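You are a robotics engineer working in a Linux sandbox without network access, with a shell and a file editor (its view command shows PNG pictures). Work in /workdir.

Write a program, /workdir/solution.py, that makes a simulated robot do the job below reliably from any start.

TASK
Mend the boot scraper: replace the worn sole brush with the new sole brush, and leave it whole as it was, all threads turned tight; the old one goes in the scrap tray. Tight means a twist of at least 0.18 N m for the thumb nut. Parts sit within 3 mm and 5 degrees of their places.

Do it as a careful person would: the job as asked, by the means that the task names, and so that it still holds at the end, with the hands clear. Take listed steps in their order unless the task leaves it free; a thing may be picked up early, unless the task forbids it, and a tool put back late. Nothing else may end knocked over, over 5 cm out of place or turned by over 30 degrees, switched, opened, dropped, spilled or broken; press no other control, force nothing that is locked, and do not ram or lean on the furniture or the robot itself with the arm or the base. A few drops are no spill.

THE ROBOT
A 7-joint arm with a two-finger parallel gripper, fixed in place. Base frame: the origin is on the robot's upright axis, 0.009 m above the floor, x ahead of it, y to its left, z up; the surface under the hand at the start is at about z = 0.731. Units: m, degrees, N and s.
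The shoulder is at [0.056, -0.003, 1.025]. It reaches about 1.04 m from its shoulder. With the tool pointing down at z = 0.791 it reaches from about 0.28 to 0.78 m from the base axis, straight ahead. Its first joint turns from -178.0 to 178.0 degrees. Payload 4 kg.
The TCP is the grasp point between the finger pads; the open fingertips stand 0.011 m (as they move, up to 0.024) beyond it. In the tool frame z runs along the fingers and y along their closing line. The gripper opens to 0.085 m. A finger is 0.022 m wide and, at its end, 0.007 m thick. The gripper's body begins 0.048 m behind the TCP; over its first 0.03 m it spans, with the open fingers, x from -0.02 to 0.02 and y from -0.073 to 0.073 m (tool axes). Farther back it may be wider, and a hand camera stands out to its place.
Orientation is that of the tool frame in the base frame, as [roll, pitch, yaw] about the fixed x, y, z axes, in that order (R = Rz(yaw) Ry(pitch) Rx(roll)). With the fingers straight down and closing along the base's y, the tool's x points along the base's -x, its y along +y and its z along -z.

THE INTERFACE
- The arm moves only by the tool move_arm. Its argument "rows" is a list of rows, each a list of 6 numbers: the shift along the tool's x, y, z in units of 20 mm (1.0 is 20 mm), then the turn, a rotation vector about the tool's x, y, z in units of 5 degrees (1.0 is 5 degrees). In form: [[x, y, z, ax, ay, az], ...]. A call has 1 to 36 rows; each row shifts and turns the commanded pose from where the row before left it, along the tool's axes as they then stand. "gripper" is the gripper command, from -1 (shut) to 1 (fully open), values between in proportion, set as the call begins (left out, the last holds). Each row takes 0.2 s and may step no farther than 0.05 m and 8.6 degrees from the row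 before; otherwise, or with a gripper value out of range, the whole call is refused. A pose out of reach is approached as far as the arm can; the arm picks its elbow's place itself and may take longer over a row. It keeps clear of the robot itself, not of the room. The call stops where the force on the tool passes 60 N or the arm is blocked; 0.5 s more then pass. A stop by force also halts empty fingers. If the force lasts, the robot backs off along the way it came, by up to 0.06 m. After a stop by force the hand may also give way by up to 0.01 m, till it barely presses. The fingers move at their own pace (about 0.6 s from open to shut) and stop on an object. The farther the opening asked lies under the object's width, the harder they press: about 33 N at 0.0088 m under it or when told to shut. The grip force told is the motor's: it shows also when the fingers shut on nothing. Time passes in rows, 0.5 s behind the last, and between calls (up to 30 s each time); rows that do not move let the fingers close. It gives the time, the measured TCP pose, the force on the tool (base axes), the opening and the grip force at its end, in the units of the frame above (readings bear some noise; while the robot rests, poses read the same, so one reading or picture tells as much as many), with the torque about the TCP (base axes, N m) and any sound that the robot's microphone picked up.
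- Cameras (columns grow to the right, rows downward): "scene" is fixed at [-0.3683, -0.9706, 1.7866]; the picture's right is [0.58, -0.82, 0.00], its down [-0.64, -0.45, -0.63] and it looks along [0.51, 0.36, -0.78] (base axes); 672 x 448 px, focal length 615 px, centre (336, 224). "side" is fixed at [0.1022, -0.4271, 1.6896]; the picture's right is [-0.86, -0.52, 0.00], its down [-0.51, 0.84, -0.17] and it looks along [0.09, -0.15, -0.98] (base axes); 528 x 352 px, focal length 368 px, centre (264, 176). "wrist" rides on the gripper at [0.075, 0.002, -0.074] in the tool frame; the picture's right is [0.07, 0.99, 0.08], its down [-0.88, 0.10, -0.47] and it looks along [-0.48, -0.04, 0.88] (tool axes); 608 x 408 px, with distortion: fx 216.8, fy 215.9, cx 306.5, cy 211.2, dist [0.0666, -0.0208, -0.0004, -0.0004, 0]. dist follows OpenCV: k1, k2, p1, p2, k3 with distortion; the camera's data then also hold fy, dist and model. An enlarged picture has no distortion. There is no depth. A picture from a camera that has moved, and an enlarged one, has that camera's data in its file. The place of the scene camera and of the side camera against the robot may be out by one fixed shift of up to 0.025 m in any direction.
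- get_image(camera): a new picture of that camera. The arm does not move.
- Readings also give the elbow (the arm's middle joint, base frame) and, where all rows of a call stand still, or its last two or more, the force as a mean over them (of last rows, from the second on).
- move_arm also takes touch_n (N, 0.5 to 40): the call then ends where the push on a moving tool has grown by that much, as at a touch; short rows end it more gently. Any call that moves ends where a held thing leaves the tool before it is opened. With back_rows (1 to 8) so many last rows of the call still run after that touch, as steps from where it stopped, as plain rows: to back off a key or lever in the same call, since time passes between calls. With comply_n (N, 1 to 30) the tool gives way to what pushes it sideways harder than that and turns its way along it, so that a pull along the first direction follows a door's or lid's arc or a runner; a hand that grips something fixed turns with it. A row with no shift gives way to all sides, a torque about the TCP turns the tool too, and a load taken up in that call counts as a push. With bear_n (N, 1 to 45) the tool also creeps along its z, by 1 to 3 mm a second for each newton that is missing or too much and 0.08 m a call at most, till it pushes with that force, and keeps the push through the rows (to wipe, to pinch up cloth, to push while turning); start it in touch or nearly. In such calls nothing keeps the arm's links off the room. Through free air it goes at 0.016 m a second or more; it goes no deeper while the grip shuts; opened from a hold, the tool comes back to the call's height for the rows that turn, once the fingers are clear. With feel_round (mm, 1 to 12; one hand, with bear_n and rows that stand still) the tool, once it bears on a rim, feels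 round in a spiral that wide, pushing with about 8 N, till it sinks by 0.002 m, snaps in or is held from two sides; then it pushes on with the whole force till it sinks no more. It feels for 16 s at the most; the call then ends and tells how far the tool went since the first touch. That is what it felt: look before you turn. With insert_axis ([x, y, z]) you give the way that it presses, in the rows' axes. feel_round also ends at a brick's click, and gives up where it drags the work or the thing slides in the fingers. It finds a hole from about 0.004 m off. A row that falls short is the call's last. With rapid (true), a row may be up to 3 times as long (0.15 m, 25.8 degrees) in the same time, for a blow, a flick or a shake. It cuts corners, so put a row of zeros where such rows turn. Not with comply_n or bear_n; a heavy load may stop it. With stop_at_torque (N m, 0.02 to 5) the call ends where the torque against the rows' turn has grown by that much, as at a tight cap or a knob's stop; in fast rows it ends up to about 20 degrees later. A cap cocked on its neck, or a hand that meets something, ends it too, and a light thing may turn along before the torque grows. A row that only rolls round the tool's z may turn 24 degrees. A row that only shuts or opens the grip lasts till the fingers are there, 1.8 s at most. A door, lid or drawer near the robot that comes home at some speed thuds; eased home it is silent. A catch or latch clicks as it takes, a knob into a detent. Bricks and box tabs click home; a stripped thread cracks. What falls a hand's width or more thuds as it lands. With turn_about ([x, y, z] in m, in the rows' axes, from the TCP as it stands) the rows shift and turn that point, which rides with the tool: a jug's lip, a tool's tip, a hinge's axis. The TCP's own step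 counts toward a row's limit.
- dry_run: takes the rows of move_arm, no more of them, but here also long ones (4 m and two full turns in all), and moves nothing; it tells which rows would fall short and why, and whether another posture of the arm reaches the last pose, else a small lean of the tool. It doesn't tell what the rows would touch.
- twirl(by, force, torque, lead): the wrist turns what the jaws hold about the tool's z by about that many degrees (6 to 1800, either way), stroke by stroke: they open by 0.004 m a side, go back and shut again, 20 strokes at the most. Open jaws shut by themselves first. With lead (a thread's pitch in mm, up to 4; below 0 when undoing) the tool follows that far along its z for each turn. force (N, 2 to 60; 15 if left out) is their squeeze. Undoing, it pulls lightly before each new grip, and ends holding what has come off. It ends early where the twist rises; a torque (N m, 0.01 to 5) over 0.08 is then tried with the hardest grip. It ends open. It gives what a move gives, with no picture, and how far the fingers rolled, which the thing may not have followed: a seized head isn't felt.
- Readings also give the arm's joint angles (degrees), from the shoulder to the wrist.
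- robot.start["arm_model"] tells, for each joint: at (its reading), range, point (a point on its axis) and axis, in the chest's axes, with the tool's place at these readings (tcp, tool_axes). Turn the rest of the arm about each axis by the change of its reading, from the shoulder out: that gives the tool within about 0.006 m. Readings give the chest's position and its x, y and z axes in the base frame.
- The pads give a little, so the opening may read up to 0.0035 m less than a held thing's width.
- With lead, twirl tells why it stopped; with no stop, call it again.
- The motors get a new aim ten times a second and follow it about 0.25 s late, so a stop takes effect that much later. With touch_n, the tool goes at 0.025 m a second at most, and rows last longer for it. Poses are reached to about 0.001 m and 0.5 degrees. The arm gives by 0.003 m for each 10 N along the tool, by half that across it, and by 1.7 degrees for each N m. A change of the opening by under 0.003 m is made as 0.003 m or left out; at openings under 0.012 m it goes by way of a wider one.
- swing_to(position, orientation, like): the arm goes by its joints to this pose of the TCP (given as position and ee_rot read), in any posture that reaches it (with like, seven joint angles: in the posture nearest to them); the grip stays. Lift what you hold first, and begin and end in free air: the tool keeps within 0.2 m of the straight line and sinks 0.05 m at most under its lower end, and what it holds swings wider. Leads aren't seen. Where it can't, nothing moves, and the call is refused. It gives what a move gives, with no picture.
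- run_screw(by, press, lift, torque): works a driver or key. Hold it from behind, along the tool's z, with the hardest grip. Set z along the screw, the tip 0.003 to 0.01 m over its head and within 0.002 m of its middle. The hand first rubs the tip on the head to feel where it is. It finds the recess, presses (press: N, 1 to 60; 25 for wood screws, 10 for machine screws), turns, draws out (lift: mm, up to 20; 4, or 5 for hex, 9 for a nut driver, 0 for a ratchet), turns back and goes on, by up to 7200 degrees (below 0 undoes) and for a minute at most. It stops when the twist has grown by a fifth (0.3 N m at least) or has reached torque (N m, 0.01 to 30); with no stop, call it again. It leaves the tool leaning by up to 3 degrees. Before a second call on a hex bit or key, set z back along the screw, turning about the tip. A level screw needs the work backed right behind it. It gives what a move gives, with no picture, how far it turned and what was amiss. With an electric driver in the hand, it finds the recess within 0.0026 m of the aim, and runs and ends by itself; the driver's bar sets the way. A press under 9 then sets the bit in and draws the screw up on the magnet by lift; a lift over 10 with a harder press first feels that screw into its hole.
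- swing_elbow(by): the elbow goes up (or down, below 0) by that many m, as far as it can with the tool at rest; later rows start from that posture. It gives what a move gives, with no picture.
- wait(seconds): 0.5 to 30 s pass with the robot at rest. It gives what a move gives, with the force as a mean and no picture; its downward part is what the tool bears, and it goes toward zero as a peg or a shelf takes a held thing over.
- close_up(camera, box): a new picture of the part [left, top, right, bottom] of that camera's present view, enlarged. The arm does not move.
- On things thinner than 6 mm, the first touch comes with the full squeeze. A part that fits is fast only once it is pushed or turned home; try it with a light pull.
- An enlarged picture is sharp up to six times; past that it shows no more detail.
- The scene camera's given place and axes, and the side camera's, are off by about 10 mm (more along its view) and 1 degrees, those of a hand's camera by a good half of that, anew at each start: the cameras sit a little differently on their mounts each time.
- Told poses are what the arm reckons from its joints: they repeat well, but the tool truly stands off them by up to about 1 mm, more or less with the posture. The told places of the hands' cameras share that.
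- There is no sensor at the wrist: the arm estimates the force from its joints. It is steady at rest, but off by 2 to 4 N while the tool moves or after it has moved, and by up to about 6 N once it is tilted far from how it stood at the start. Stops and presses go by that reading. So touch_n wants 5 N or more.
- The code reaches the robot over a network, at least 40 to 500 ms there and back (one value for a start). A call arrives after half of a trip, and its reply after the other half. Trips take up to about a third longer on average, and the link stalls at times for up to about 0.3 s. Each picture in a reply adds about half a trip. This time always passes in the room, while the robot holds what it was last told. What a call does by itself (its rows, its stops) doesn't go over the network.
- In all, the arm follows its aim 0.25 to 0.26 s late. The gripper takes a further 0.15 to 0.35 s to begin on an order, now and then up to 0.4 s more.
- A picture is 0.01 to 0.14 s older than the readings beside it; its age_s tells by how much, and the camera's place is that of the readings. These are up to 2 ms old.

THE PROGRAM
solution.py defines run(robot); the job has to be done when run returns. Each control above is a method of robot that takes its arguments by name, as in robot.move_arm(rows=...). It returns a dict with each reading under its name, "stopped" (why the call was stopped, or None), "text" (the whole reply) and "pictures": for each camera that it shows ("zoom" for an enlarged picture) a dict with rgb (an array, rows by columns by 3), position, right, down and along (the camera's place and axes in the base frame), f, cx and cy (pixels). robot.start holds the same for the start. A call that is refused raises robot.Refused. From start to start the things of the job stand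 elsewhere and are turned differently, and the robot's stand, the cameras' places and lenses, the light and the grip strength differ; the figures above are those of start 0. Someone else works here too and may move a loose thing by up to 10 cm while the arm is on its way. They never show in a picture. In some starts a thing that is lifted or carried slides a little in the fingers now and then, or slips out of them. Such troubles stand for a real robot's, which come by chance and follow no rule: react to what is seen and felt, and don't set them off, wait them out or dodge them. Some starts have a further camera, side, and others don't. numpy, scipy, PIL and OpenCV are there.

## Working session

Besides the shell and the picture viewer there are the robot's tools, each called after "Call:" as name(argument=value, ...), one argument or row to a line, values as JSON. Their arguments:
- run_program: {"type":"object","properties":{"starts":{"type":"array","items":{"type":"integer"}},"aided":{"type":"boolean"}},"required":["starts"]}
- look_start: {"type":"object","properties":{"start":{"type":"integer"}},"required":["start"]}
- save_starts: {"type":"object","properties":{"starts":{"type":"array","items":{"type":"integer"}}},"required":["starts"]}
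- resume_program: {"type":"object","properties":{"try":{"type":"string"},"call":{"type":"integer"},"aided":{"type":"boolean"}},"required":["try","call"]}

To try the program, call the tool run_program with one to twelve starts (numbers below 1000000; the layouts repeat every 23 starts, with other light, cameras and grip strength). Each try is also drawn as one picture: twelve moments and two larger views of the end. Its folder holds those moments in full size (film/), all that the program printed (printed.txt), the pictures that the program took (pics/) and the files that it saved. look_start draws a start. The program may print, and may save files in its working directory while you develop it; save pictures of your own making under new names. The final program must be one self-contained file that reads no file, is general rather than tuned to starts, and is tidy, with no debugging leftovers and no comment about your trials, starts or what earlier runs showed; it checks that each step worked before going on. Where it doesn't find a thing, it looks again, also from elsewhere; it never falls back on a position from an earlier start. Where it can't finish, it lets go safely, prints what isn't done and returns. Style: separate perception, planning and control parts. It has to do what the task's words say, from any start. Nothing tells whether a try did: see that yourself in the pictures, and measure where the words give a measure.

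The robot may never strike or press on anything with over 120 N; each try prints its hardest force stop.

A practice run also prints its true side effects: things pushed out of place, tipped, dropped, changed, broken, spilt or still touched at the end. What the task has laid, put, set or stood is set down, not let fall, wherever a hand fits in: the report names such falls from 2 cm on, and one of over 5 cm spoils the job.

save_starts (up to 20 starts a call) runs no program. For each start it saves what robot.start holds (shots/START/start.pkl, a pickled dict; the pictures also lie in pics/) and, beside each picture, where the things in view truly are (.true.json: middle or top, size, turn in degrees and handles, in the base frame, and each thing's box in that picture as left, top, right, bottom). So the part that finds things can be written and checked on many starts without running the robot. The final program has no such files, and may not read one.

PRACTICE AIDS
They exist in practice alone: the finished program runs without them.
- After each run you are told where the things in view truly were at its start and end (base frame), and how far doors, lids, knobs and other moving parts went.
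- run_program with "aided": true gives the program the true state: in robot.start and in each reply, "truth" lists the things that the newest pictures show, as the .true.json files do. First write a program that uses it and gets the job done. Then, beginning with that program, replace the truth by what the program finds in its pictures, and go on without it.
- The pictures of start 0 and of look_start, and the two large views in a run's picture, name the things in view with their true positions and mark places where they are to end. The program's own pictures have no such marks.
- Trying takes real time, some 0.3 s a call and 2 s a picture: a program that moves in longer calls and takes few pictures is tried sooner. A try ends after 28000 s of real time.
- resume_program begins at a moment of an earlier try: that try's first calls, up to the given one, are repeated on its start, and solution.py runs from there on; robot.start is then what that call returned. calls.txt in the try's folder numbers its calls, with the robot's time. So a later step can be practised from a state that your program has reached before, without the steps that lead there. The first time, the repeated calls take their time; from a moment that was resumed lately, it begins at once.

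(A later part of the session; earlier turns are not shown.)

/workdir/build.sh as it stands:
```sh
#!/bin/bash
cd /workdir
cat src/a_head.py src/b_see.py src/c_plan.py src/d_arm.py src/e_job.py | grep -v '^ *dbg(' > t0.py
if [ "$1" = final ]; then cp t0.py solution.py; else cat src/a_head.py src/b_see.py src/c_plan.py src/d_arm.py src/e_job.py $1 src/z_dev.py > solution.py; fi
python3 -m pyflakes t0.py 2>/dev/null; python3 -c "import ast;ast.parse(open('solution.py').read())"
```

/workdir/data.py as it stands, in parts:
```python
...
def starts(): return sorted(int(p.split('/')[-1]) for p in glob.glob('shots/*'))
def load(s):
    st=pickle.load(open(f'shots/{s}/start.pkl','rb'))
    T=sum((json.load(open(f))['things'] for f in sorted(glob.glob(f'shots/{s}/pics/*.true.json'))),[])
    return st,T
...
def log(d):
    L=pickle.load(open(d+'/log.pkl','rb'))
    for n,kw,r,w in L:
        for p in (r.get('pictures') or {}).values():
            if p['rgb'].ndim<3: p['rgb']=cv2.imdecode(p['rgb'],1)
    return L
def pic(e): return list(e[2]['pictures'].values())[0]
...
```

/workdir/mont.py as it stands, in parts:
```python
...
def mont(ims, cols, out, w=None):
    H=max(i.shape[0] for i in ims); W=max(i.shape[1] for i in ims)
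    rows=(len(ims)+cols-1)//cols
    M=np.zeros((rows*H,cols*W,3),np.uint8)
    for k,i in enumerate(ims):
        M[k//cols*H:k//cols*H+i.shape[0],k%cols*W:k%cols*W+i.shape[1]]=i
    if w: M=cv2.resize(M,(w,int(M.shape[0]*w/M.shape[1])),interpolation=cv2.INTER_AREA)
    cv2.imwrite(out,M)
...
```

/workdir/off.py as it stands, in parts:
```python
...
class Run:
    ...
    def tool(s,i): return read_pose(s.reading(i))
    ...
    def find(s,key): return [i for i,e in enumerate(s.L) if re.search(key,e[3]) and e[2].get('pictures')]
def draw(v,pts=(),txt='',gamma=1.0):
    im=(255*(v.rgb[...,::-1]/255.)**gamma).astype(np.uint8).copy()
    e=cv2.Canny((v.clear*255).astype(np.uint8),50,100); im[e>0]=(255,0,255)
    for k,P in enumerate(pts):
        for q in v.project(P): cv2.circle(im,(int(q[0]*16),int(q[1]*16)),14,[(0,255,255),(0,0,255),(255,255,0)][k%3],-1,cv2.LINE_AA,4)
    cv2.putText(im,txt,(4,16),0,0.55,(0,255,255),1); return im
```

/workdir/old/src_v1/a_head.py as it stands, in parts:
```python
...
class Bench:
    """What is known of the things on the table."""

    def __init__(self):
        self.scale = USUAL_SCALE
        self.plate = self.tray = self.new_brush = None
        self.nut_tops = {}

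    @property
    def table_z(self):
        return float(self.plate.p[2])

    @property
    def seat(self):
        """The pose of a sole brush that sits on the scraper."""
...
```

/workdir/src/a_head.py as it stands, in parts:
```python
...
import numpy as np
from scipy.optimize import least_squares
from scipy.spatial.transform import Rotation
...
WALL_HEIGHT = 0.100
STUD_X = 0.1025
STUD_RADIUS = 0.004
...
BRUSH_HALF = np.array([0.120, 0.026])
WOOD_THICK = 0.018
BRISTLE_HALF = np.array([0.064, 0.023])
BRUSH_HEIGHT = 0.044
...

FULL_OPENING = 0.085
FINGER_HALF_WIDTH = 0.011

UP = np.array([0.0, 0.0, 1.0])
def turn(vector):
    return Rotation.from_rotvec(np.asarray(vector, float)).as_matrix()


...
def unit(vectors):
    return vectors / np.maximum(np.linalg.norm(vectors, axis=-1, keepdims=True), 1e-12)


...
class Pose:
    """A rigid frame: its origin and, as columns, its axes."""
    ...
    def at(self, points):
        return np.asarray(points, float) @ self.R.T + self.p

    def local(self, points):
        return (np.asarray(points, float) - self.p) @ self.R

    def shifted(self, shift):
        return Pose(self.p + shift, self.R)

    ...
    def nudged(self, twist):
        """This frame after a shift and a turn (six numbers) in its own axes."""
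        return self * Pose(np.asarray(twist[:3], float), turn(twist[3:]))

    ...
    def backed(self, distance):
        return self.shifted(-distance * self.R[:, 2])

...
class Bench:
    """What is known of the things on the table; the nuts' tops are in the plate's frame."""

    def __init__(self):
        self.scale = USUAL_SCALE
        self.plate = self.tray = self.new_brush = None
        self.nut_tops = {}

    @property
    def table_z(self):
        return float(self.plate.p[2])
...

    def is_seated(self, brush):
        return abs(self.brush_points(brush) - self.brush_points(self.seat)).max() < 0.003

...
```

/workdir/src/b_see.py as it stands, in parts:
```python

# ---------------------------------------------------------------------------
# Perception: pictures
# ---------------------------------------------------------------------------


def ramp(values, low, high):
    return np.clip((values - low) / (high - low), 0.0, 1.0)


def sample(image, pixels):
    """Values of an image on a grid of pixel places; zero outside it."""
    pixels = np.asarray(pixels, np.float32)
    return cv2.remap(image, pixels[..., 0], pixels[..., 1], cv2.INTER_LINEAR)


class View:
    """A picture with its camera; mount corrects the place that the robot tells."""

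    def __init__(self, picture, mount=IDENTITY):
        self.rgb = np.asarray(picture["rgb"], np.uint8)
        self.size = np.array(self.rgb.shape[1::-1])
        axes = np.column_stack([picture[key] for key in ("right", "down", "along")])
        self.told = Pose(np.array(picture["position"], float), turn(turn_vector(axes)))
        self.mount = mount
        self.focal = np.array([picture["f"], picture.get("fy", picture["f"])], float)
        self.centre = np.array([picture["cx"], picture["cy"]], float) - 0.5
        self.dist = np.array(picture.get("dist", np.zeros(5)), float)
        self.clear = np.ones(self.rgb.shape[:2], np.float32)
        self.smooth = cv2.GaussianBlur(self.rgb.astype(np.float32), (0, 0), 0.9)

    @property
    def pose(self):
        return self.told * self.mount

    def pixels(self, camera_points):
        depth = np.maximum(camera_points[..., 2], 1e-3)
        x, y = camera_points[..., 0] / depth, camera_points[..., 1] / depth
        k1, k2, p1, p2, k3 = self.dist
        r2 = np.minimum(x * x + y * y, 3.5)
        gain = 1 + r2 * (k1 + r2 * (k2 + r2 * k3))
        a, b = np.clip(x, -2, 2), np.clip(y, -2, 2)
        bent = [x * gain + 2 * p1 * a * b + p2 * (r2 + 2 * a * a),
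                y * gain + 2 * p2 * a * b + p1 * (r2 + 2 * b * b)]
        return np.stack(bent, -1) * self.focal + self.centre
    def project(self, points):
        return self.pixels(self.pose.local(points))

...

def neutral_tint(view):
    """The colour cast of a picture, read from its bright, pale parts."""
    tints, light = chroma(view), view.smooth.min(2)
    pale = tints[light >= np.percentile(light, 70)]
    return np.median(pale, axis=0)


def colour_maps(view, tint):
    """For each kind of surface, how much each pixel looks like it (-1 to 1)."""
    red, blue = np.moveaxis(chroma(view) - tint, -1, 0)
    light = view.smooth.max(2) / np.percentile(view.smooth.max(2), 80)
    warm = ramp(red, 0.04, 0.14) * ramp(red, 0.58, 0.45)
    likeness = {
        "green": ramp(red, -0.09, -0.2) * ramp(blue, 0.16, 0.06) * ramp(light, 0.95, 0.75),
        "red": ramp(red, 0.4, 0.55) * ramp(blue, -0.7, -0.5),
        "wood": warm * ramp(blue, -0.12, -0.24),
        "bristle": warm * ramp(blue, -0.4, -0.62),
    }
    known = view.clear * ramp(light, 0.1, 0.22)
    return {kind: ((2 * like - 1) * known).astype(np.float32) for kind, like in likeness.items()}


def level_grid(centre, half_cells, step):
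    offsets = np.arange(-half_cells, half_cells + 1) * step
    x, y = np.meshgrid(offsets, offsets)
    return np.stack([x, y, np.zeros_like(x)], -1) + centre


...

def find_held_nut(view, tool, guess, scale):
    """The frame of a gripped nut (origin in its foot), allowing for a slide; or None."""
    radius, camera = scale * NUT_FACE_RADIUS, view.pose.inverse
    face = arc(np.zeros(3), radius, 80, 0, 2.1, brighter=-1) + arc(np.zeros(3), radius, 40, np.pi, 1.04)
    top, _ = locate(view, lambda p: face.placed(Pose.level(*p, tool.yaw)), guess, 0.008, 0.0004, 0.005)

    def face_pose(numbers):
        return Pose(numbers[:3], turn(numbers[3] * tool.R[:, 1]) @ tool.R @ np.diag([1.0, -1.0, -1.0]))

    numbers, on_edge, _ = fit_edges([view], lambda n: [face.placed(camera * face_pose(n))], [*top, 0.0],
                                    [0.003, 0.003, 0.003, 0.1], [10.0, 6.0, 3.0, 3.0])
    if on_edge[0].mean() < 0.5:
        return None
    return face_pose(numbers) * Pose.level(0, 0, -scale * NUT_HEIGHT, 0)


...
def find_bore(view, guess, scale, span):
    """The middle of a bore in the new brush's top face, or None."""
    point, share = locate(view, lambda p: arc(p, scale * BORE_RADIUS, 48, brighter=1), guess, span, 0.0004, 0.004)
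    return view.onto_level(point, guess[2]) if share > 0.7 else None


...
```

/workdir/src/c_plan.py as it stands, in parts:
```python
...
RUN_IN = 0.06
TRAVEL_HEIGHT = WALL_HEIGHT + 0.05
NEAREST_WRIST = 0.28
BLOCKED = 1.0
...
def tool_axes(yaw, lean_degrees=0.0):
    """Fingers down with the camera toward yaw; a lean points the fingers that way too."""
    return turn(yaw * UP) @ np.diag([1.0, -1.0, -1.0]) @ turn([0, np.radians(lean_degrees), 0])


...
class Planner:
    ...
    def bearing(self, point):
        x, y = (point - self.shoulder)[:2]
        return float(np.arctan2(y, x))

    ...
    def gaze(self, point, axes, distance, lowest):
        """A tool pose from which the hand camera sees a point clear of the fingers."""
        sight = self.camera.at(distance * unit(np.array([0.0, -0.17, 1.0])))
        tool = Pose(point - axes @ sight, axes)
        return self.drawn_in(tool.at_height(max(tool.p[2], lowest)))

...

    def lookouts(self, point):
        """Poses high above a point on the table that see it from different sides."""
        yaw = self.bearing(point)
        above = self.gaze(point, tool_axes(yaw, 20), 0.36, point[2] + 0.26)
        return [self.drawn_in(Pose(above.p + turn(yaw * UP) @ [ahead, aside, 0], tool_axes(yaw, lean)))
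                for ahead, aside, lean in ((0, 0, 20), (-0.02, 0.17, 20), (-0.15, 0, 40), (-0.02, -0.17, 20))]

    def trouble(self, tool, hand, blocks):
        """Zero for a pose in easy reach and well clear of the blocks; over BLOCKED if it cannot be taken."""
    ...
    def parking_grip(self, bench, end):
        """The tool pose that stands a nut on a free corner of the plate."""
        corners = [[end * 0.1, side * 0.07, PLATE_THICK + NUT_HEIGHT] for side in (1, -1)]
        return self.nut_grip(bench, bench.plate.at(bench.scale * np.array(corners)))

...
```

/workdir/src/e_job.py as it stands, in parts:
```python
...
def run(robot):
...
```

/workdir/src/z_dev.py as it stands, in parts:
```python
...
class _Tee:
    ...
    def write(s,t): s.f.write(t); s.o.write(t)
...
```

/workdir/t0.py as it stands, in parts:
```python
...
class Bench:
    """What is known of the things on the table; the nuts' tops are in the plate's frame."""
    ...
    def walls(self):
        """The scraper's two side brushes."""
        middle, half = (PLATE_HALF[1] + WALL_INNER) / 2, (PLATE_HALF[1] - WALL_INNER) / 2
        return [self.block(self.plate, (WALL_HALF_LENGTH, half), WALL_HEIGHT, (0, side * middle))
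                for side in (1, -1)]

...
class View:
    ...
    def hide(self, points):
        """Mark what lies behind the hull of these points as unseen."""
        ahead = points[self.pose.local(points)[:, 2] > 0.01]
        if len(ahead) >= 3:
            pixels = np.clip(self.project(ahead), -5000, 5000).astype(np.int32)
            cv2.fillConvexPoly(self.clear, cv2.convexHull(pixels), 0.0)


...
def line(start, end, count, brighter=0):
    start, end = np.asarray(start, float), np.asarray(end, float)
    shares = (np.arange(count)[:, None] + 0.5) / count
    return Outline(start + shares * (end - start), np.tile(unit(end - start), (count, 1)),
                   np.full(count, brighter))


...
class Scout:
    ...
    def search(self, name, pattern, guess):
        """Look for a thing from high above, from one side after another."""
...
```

```bash
cd /workdir && wc -l src/* && cp -r src old/src_v2 && cat > t7.py <<'E'
import data, cv2, mont, numpy as np
L=data.log('runs/016_start14'); ims=[cv2.cvtColor(data.pic(L[3])['rgb'],cv2.COLOR_RGB2BGR)]
rows=[]
for s in data.starts():
    st,T=data.load(s); im=np.asarray(st['pictures']['wrist']['rgb']); rows.append(((im.max(2)>=253).mean(),np.percentile(im.max(2),80),s,im))
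rows.sort(key=lambda r:(-r[1],-r[0])); print([(r[2],round(r[0],2),int(r[1])) for r in rows])
for r in rows[:3]+rows[-2:]:
    im=r[3][...,::-1].copy(); cv2.putText(im,str(r[2]),(4,16),0,.6,(0,0,255),2); ims.append(im)
mont.mont(ims,3,'v/a.png',1500)
E
python3 t7.py
```

```text
  238 src/a_head.py
  437 src/b_see.py
  209 src/c_plan.py
  166 src/d_arm.py
  497 src/e_job.py
   50 src/z_dev.py
 1597 total
[(14, np.float64(0.77), 255), (23, np.float64(0.01), 207), (30, np.float64(0.01), 199), (303, np.float64(0.01), 196), (2, np.float64(0.0), 189), (10, np.float64(0.0), 186), (56, np.float64(0.0), 183), (17, np.float64(0.01), 181), (808, np.float64(0.0), 179), (83, np.float64(0.0), 178), (16, np.float64(0.0), 177), (1, np.float64(0.0), 173), (9, np.float64(0.0), 172), (60, np.float64(0.0), 166), (12, np.float64(0.0), 165), (15, np.float64(0.0), 165), (101, np.float64(0.0), 165), (707, np.float64(0.0), 162), (2011, np.float64(0.01), 161), (33, np.float64(0.0), 157), (106, np.float64(0.0), 157), (22, np.float64(0.0), 156), (20, np.float64(0.0), 155), (202, np.float64(0.0), 154), (8, np.float64(0.0), 153), (0, np.float64(0.0), 150), (6, np.float64(0.0), 147), (46, np.float64(0.0), 146), (53, np.float64(0.0), 145), (404, np.float64(0.0), 145), (4, np.float64(0.0), 145), (7, np.float64(0.0), 145), (58, np.float64(0.0), 145), (19, np.float64(0.0), 143), (3012, np.float64(0.0), 143), (13, np.float64(0.0), 141), (35, np.float64(0.0), 137), (909, np.float64(0.0), 137), (606, np.float64(0.0), 136), (18, np.float64(0.0), 135), (37, np.float64(0.0), 134), (1010, np.float64(0.0), 134), (21, np.float64(0.0), 130), (5, np.float64(0.0), 130), (505, np.float64(0.0), 124), (3, np.float64(0.0), 123), (11, np.float64(0.0), 116)]
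```

View /workdir/v/a.png

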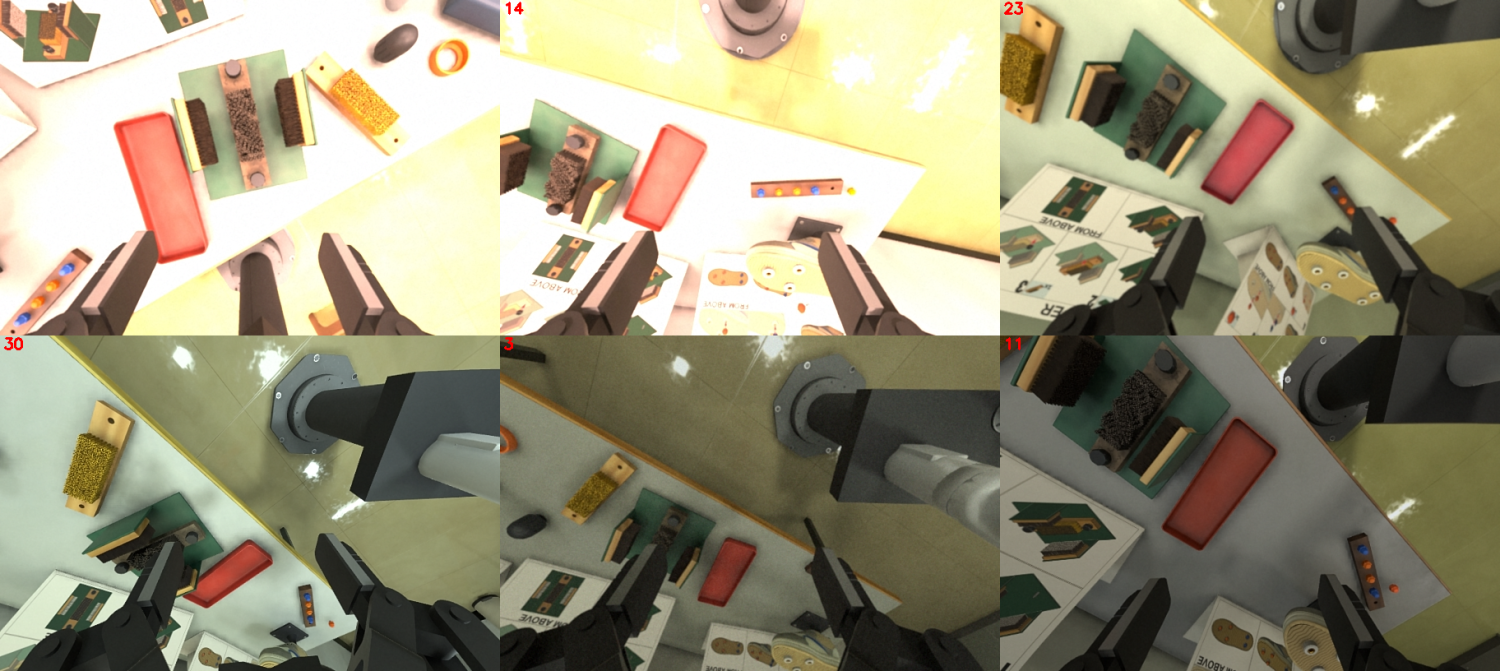

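```bash
cd /workdir && cat > ed.py <<'E'
import re
def sub(f, old, new, n=1):
    p='/workdir/src/'+f; s=open(p).read()
    assert s.count(old)>=1 and (n==0 or s.count(old)==n), (f, s.count(old), old[:80])
    open(p,'w').write(s.replace(old,new))
def swap(f, name, new):
    """replace a top-level function or a method (by name) with new text ('' deletes)"""
    p='/workdir/src/'+f; s=open(p).read()
    ms=list(re.finditer(r'^( *)def %s\('%re.escape(name), s, re.M)); assert len(ms)==1,(name,len(ms)); m=ms[0]
    ind=len(m[1]); e=re.compile(r'\n\n+(?= {0,%d}\S)|\n*\Z'%ind).search(s,m.end())
    open(p,'w').write(s[:m.start()]+new.strip('\n')+s[e.start():] if new else s[:m.start()]+s[e.end():])
E
cat > p1.py <<'E'
from ed import *
sub('a_head.py','STUD_X = 0.1025','STUD_X = 0.102')
sub('a_head.py','from scipy.optimize import least_squares','from scipy.ndimage import gaussian_filter\nfrom scipy.optimize import differential_evolution, least_squares')
sub('a_head.py','''    def is_seated(self, brush):''','''    def nut_is_on_stud(self, end):
        return np.linalg.norm(self.nut_tops[end][:2] - [end * self.scale * STUD_X, 0]) < 0.006

    def is_seated(self, brush):''')
swap('b_see.py','find_held_nut','')
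swap('b_see.py','neutral_tint','''
def neutral_tint(view):
    """The colour cast of a picture, read from its pale parts or, if those are burnt out, from the fingers."""
    light = view.smooth.min(2)
    pale, fingers = light >= np.percentile(light, 70), view.clear == 0
    burnt = np.median(view.smooth[pale].max(1)) > BURNT_OUT
    return np.median(chroma(view)[fingers if burnt and fingers.any() else pale], axis=0)
''')
sub('b_see.py','''    red, blue = np.moveaxis(chroma(view) - tint, -1, 0)
''','''    red, blue = np.moveaxis(chroma(view) - tint, -1, 0)
    red += (view.smooth[..., 0] > BURNT_OUT) * (tint[0] + 0.15)
''')
sub('b_see.py','''# ---------------------------------------------------------------------------


def chroma''','''# ---------------------------------------------------------------------------

BURNT_OUT = 249


def chroma''')
open('src/b_see.py','a').write('''

# ---------------------------------------------------------------------------
# Perception: a brush that lies any way up
# ---------------------------------------------------------------------------

COLOUR_CELLS = (50, 50, 30)
WOOD, BRISTLES = 1, 2
BRUSH_CORNERS = np.array([list(product((-a, a), (-b, b), heights)) for (a, b), heights
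                          in ((BRUSH_HALF, (0, WOOD_THICK)), (BRISTLE_HALF, (WOOD_THICK, BRUSH_HEIGHT)))])


def colour_cells(view):
    """Each pixel's cell in a histogram over tint and brightness."""
    red, blue = np.moveaxis(chroma(view), -1, 0)
    cells = [25 * (red + 0.8), 20 * (blue + 2.0), 7 * np.log(view.smooth.max(2) / 4 + 1)]
    return np.ravel_multi_index(np.array(cells, int), COLOUR_CELLS, mode="clip")


def colour_shares(cells):
    counts = np.bincount(cells, minlength=np.prod(COLOUR_CELLS)).reshape(COLOUR_CELLS)
    return gaussian_filter(counts / max(len(cells), 1), (0.8, 0.8, 2.0)).ravel() + 1e-6


def brush_parts(view, brush, scale):
    """The window of a picture that a brush covers, and which of its parts shows at each pixel there."""
    corners = np.clip(np.round(view.project(brush.at(scale * BRUSH_CORNERS))), -5000, 5000).astype(int)
    low, high = (np.clip(edge, 0, view.size - 1) for edge in (corners.min((0, 1)), corners.max((0, 1))))
    parts = np.zeros((high - low + 1)[::-1], np.uint8)
    from_above = brush.local(view.pose.p)[2] > scale * WOOD_THICK
    for part in (WOOD, BRISTLES) if from_above else (BRISTLES, WOOD):
        cv2.fillConvexPoly(parts, cv2.convexHull((corners[part - 1] - low).astype(np.int32)), part)
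    return np.s_[low[1]:high[1] + 1, low[0]:high[0] + 1], parts


def brush_colours(view, brush, scale):
    """The colours of a brush's wood and of its bristles, from a view in which its pose is known."""
    window, parts = brush_parts(view, brush, scale)
    cells, clear = colour_cells(view)[window], view.clear[window]
    return {part: colour_shares(cells[cv2.erode((parts == part) * clear, np.ones((5, 5))) > 0])
            for part in (WOOD, BRISTLES)}


def colour_evidence(view, colours):
    """For wood and for bristles, how much more each pixel looks like them than like the rest (-1 to 1)."""
    cells = colour_cells(view)
    usual = colour_shares(cells[view.clear > 0])
    return {part: (np.tanh(np.log(shares / (2 * usual)) / 2)[cells] * view.clear).astype(np.float32)
            for part, shares in colours.items()}


def find_stray_brush(views, colours, scale, centre):
    """The pose of a brush over the table round a point, and how well that fits the views (1 at best)."""
    evidence = [colour_evidence(view, colours) for view in views]

    def pose(numbers):
        return Pose(numbers[:3], Rotation.from_euler("xyz", numbers[3:]).as_matrix()).backed(WOOD_THICK)

    def covered(numbers):
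        brush, found = pose(numbers), []
        for view, maps in zip(views, evidence):
            window, parts = brush_parts(view, brush, scale)
            found += [maps[part][window][parts == part] for part in maps]
        return np.concatenate(found)

    def best_near(middle, span):
        return differential_evolution(lambda numbers: -covered(numbers).sum(), list(zip(middle - span, middle + span)),
                                      popsize=10, maxiter=70, recombination=0.9, tol=0.002, polish=False, seed=0)

    rough = best_near(np.array([*centre + 0.075 * UP, 0, 0, 0]), np.array([0.16, 0.16, 0.06, np.pi, 1.2, np.pi])).x
    best = min((best_near(np.array([*rough[:3], roll, *rough[4:]]), np.array([0.03, 0.03, 0.03, 0.9, 0.3, 0.2]))
                for roll in np.arange(4) * np.pi / 2), key=lambda fit: fit.fun)
    found = covered(best.x)
    return pose(best.x), float(found.sum() / max(np.count_nonzero(found), len(found) / 2, 1))
''')
E
python3 p1.py && ./build.sh && grep -h "## fallen" runs/016_start{5,6,10}/trace.txt | cut -c1-300; python3 - <<'E'
import re,glob
for f in sorted(glob.glob('/workdir/runs/016_*/trace.txt')):
    J=[eval(x) for x in re.findall(r' j(\[.*?\])',open(f).read())]
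    print(f.split('/')[3],[(min(j[k] for j in J),max(j[k] for j in J)) for k in (1,2,3,4)])
E
```

```text
## fallen [0.3518, -0.4438, 0.7793] P[0.2128, -0.5647, 0.741] r[0.0, 0.0, -49.63] P[0.3517, -0.4434, 0.741] r[0.0, 0.0, -45.0] P[0.0217, -0.6914, 0.741] r[0.0, 0.0, -72.0] [-0.0981, 0.0698, 0.0277] [0.099, -0.0705, 0.0277]
## fallen [0.5296, -0.1575, 0.7852] P[0.4998, -0.3679, 0.7472] r[0.0, 0.0, -19.19] P[0.5301, -0.1571, 0.7472] r[0.0, 0.0, -7.0] P[0.4761, -0.5991, 0.7472] r[0.0, 0.0, -8.0] [-0.1004, 0.0705, 0.0281] [0.0999, -0.071, 0.0281]
## fallen [0.4486, -0.6928, 0.7443] P[0.5132, -0.4958, 0.7301] r[0.0, 0.0, 17.98] P[0.5611, -0.2612, 0.7301] r[0.0, 0.0, -26.0] P[0.4706, -0.732, 0.7301] r[0.0, 0.0, 1.82] [-0.093, 0.0647, 0.0258] [0.0919, 0.0643, 0.0258]
016_start0 [(12, 67), (-49, 45), (38, 135), (-40, 43)]
016_start1 [(11, 68), (-45, 61), (26, 135), (-40, 42)]
016_start10 [(15, 82), (-44, 38), (12, 127), (-33, 25)]
016_start11 [(8, 65), (-52, 55), (30, 130), (-40, 43)]
016_start12 [(22, 66), (-47, 36), (26, 103), (-32, 10)]
016_start14 [(-46, -35), (-92, -77), (76, 88), (-61, -48)]
016_start18 [(19, 66), (-43, 45), (26, 106), (-39, 2)]
016_start19 [(25, 74), (-47, 44), (12, 103), (-37, 34)]
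016_start2 [(10, 57), (-50, 42), (47, 126), (-35, 45)]
016_start5 [(-25, 71), (-55, 108), (19, 145), (-36, 41)]
016_start6 [(2, 68), (-145, 57), (26, 145), (-33, 69)]
016_start8 [(15, 77), (-48, 47), (10, 132), (-40, 39)]
```

```bash
cd /workdir && cat >> off.py <<'E'
def wire(im,v,brush,scale,col=(0,255,255)):
    for part,c in zip(BRUSH_CORNERS,(col,(255,255,0))):
        P=v.project(brush.at(scale*part))
        for a in range(8):
            for k in (1,2,4):
                if not a&k: cv2.line(im,tuple((P[a]*16).astype(int).tolist()),tuple((P[a|k]*16).astype(int).tolist()),c,1,cv2.LINE_AA,4)
    return im
def parseP(s):
    return [Pose(np.array(eval(a)),Rotation.from_euler('xyz',eval(b),degrees=True).as_matrix()) for a,b in re.findall(r'P(\[.*?\]) r(\[.*?\])',s)]
def fmt(x): return 'P%s r%s' % (np.round(x.p,4).tolist(), np.round(Rotation.from_matrix(x.R).as_euler('xyz',degrees=True),1).tolist())
E
cat > t7.py <<'E'
from off import *
import time
ims=[]
for s in (5,6,10):
    r=Run(f'016_start{s}'); t=open(r.d+'/trace.txt').read()
    b=Bench(); b.scale=r.scale; b.plate=r.plate
    ln=re.search(r'## fallen (\[.*?\]) (.*)',t); guess=np.array(eval(ln[1]))
    if s==10: i=r.find('check_new_brush/check_by_colour')[-1]; known=parseP(re.search('## new brush.*',t)[0])[0]
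    else: i=r.find('scrap_worn_brush/check_plate')[-1]; known=b.seat
    v=r.view(i)
    col=brush_colours(v,known,b.scale)
    views=[r.view(i) for i in r.find('fallen_brush/look')]
    for v in views:
        for w in b.walls(): v.hide(w.points)
    t0=time.time(); P,sc=find_stray_brush(views,col,b.scale,np.array([*guess[:2],b.table_z])); print(s,guess,fmt(P),round(sc,2),round(time.time()-t0))
    for v in views[:2]:
        ims.append(wire(draw(v),v,P,b.scale)); e=colour_evidence(v,col); ims.append((np.dstack([e[2],e[1],e[1]])*127+128).astype(np.uint8))
mont.mont(ims,4,'v/a.png',1800)
E
OMP_NUM_THREADS=1 python3 t7.py
```

```text
5 [ 0.3518 -0.4438  0.7793] P[0.4638, -0.5497, 0.8812] r[36.2, 32.2, 17.2] 0.0 1
6 [ 0.5296 -0.1575  0.7852] P[0.6852, -0.3069, 0.8575] r[-14.1, -13.0, -118.3] 0.0 2
10 [ 0.4486 -0.6928  0.7443] P[0.4493, -0.695, 0.7262] r[-2.2, 1.1, 1.6] 0.75 7
```

View /workdir/v/a.png

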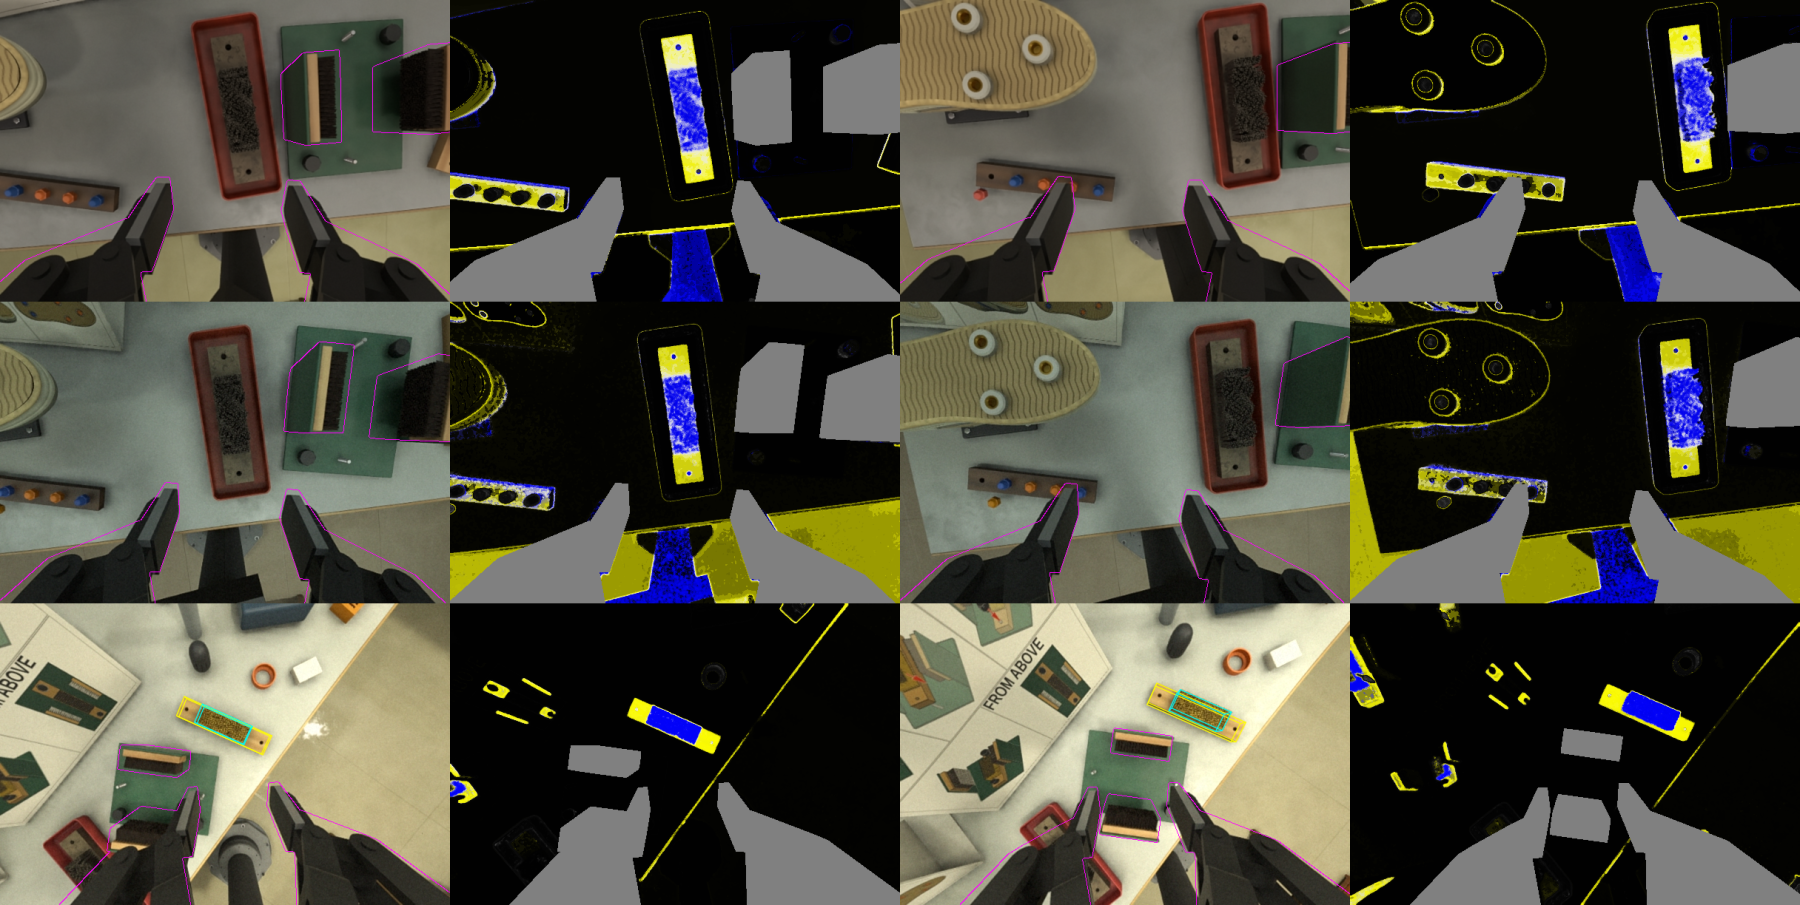

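```bash
cd /workdir && cat > p1.py <<'E'
from ed import *
swap('b_see.py','colour_evidence','''
def colour_evidence(view, colours):
    """For wood and for bristles, how much more each pixel looks like them than like the rest (-1 to 1)."""
    cells = colour_cells(view)
    usual = colour_shares(cells[view.clear > 0])
    return {part: cv2.dilate(((shares - 2 * usual) / (shares + 2 * usual))[cells], DILATION) * view.clear
            for part, shares in colours.items()}
''')
swap('b_see.py','find_stray_brush','''
def find_stray_brush(views, colours, scale, centre):
    """The pose of a brush over the table round a point, and how well that fits the views (1 at best)."""
    evidence = [colour_evidence(view, colours) for view in views]
    space = np.array([level_grid(centre + height * UP, 20, 0.01) for height in np.arange(0, 0.16, 0.01)])
    bristly = np.mean([[sample(maps[BRISTLES], view.project(level)) for level in space]
                       for view, maps in zip(views, evidence)], axis=0)
    middle = space.reshape(-1, 3)[np.argmax(gaussian_filter(np.maximum(bristly, 0) ** 2, 2.0, mode="constant"))]

    def pose(numbers):
        return Pose(numbers[:3], Rotation.from_euler("xyz", numbers[3:]).as_matrix()).backed(WOOD_THICK)

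    def covered(numbers):
        brush, found = pose(numbers), []
        for view, maps in zip(views, evidence):
            window, parts = brush_parts(view, brush, scale)
            found += [maps[part][window][parts == part] for part in maps]
        return np.concatenate(found)

    def best_near(guess, span):
        bounds = np.column_stack([np.subtract(guess, span), np.add(guess, span)])
        return differential_evolution(lambda numbers: -covered(numbers).sum(), bounds, popsize=8, maxiter=120,
                                      mutation=(0.4, 0.9), recombination=0.9, tol=0.001, polish=False, seed=0)

    best = min((best_near([*middle, roll, 0, yaw], [0.045, 0.045, 0.045, 1.0, 1.2, 1.0])
                for roll, yaw in np.radians(list(product((0, 90, 180, 270), (0, 90))))), key=lambda fit: fit.fun)
    found = covered(best.x)
    return pose(best.x), float(found.sum() / max(np.count_nonzero(found), len(found) / 2, 1))
''')
sub('b_see.py','WOOD, BRISTLES = 1, 2','WOOD, BRISTLES = 1, 2\nDILATION = np.ones((3, 3))')
E
python3 p1.py && ./build.sh && OMP_NUM_THREADS=1 python3 t7.py; for s in 5 6 10; do grep "TRUE \(worn\|new\) sole" runs/016_start$s/trace.txt | tail -2; done
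```

```text
5 [ 0.3518 -0.4438  0.7793] P[0.3503, -0.4451, 0.7431] r[-3.0, -0.1, -44.7] 0.68 9
6 [ 0.5296 -0.1575  0.7852] P[0.5319, -0.1586, 0.7494] r[-1.4, -0.3, -7.0] 0.62 10
10 [ 0.4486 -0.6928  0.7443] P[0.4486, -0.6938, 0.7284] r[-0.9, -0.7, 1.8] 0.91 8
   TRUE worn sole brush [0.353, -0.444, 0.767] y-135.0 t0 [0.745, 0.789]
   TRUE new sole brush [0.023, -0.686, 0.763] y-161.0 t0 [0.741, 0.785]
   TRUE new sole brush [0.489, -0.587, 0.769] y81.0 t0 [0.747, 0.791]
   TRUE worn sole brush [0.532, -0.158, 0.773] y-97.0 t0 [0.751, 0.795]
   TRUE new sole brush [0.45, -0.693, 0.764] y-88.0 t0 [0.744, 0.785]
   TRUE new sole brush [0.449, -0.694, 0.75] y-88.0 t0 [0.73, 0.771]
```

```bash
cd /workdir && cat > p1.py <<'E'
from ed import *
import subprocess
subprocess.run("sed -i 's/drawn_in/within_reach/g' src/c_plan.py src/d_arm.py src/e_job.py",shell=True)
swap('c_plan.py','within_reach','''
    def within_reach(self, tool, spare=0.02):
        """The pose moved toward the robot, or away from it, as far as reach demands."""
        arm = tool.at(self.wrist) - self.shoulder
        limits = np.sqrt(np.maximum(np.square([NEAREST_WRIST + spare, self.stretch - spare]) - arm[2] ** 2, 0.01))
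        level = arm * (1 - UP)
        return tool.shifted(unit(level) * np.clip(np.linalg.norm(level), *limits) - level)
''')
swap('c_plan.py','lookouts','''
    def lookouts(self, point):
        """Poses high above a point on the table that see it from different sides."""
        yaw = self.bearing(point)
        above = self.gaze(point, tool_axes(yaw, 20), 0.36, point[2] + HIGH_TRAVEL)
        return [self.within_reach(Pose(above.p + turn(yaw * UP) @ [ahead, aside, 0], tool_axes(yaw, lean)), 0.06)
                for ahead, aside, lean in ((0.04, 0, 20), (-0.02, 0.17, 20), (-0.15, 0, 30), (-0.02, -0.17, 20))]
''')
sub('c_plan.py','TRAVEL_HEIGHT = WALL_HEIGHT + 0.05\n','')
sub('c_plan.py','side * 0.07, PLATE','side * 0.075, PLATE')
sub('a_head.py','FULL_OPENING = 0.085\n','LOW_TRAVEL = WALL_HEIGHT + 0.05\nHIGH_TRAVEL = 0.26\nFULL_OPENING = 0.085\n')
sub('a_head.py','''    """What is known of the things on the table; the nuts' tops are in the plate's frame."""
''','''    """What is known of the things on the table.

    The nuts' tops are in the plate's frame. stray is where a brush was last
    known to be, from when it is lifted until it lies in a proper place.
    """
''')
sub('a_head.py','self.plate = self.tray = self.new_brush = None','self.plate = self.tray = self.new_brush = self.stray = None')
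sub('a_head.py','''    @property
    def seat(self):''','''    @property
    def travel_z(self):
        return self.table_z + (HIGH_TRAVEL if self.stray else LOW_TRAVEL)

    @property
    def seat(self):''')
sub('b_see.py','''def find_stray_brush(''','''def evidence_for(brush, scale, views, evidence):
    """The colour evidence at each pixel that a brush in this pose would cover."""
    found = []
    for view, maps in zip(views, evidence):
        window, parts = brush_parts(view, brush, scale)
        found += [maps[part][window][parts == part] for part in maps]
    return np.concatenate(found)


def brush_match(views, colours, brush, scale):
    """How well a brush in this pose fits the views (-1 to 1)."""
    found = evidence_for(brush, scale, views, [colour_evidence(view, colours) for view in views])
    return float(found.sum() / max(np.count_nonzero(found), len(found) / 2, 1))


def find_stray_brush(''')
swap('b_see.py','find_stray_brush','''
def find_stray_brush(views, colours, scale, centre):
    """The likeliest pose of a brush that is somewhere over the table round a point."""
    evidence = [colour_evidence(view, colours) for view in views]
    space = np.array([level_grid(centre + height * UP, 20, 0.01) for height in np.arange(0, 0.16, 0.01)])
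    bristly = np.mean([[sample(maps[BRISTLES], view.project(level)) for level in space]
                       for view, maps in zip(views, evidence)], axis=0)
    middle = space.reshape(-1, 3)[np.argmax(gaussian_filter(np.maximum(bristly, 0) ** 2, 2.0, mode="constant"))]

    def pose(numbers):
        return Pose(numbers[:3], Rotation.from_euler("xyz", numbers[3:]).as_matrix()).backed(WOOD_THICK)

    def best_near(roll, yaw):
        guess, span = np.array([*middle, roll, 0, yaw]), np.array([0.045, 0.045, 0.045, 1.0, 1.2, 1.0])
        return differential_evolution(lambda numbers: -evidence_for(pose(numbers), scale, views, evidence).sum(),
                                      np.column_stack([guess - span, guess + span]), popsize=8, maxiter=120,
                                      mutation=(0.4, 0.9), recombination=0.9, tol=0.001, polish=False, seed=0)

    fits = [best_near(*angles) for angles in np.radians(list(product((0, 90, 180, 270), (0, 90))))]
    return pose(min(fits, key=lambda fit: fit.fun).x)
''')
E
python3 p1.py && ./build.sh && cat > t7.py <<'E'
from off import *
for d in sorted(glob.glob('runs/016_*')):
    try: r=Run(d)
    except Exception: continue
    t=open(r.d+'/trace.txt').read()
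    b=Bench(); b.scale=r.scale; b.plate=r.plate
    for name,k0,k1 in (('worn','scrap_worn_brush/check_plate','scrap_worn_brush/take_seated_brush/grip_brush'),('new','check_new_brush/check_by_colour','seat_new_brush/.*grip_brush')):
        if not r.find(k1): continue
        known=b.seat if name=='worn' else parseP(re.search('## new brush.*',t)[0])[0]
        col=brush_colours(r.view(r.find(k0)[0]),known,b.scale); v=r.view(r.find(k1)[0])
        o=[brush_match([v],col,known.nudged([x,y,0,0,0,0]),b.scale) for x,y in ((0,0),(.02,0),(-.02,0),(.04,0),(-.04,0),(0,.01),(0,.02))]
        ex=''
        if name=='worn':
            i=r.find('scrap_worn_brush/look_past')[-1]; P=parseP(re.findall(r'## held brush.*',t[:t.index('\n%d w'%i)])[-1])[0]
            ex='tray %.2f'%brush_match([r.view(i)],col,P,b.scale)
        elif r.find('take_loose_brush/bore'):
            g=known.at(b.scale*np.array([-STUD_X,0,WOOD_THICK])); p=find_bore(r.view(r.find('take_loose_brush/bore')[0]),g,b.scale,.003); ex='bore %s'%np.round((p-g)@known.R*1000,1)
        print(d[9:],name,np.round(o,2),ex)
E
OMP_NUM_THREADS=1 python3 t7.py
```

```text
start0 worn [ 0.54  0.42  0.29  0.21  0.04  0.23 -0.09] tray 0.76
start0 new [ 0.61  0.42  0.34  0.23  0.02  0.28 -0.04] bore [-1.1 -0.3  0. ]
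start1 worn [ 0.43  0.24  0.32  0.07  0.03  0.17 -0.14] tray 0.80
start1 new [ 0.64  0.41  0.29  0.16 -0.17  0.31 -0.05] bore [-0.7 -0.3  0. ]
start10 worn [ 0.48  0.23  0.32  0.02  0.08  0.19 -0.13] tray 0.78
start10 new [ 0.73  0.34  0.47 -0.04  0.27  0.38  0.11] 
start11 worn [ 0.4   0.2   0.36  0.03  0.12  0.13 -0.17] tray 0.83
start11 new [ 0.6   0.4   0.25  0.19 -0.03  0.26 -0.1 ] bore [-0.3  0.7  0. ]
start5 worn [ 0.42  0.28  0.26  0.08  0.11  0.23 -0.06] tray 0.25
start6 worn [ 0.45  0.32  0.28  0.16  0.1   0.2  -0.09] tray 0.45
start8 worn [ 0.47  0.31  0.3   0.1   0.06  0.2  -0.11] tray 0.74
start8 new [ 0.65  0.43  0.28  0.19 -0.09  0.33 -0.04] bore [-0.2  0.   0. ]
```

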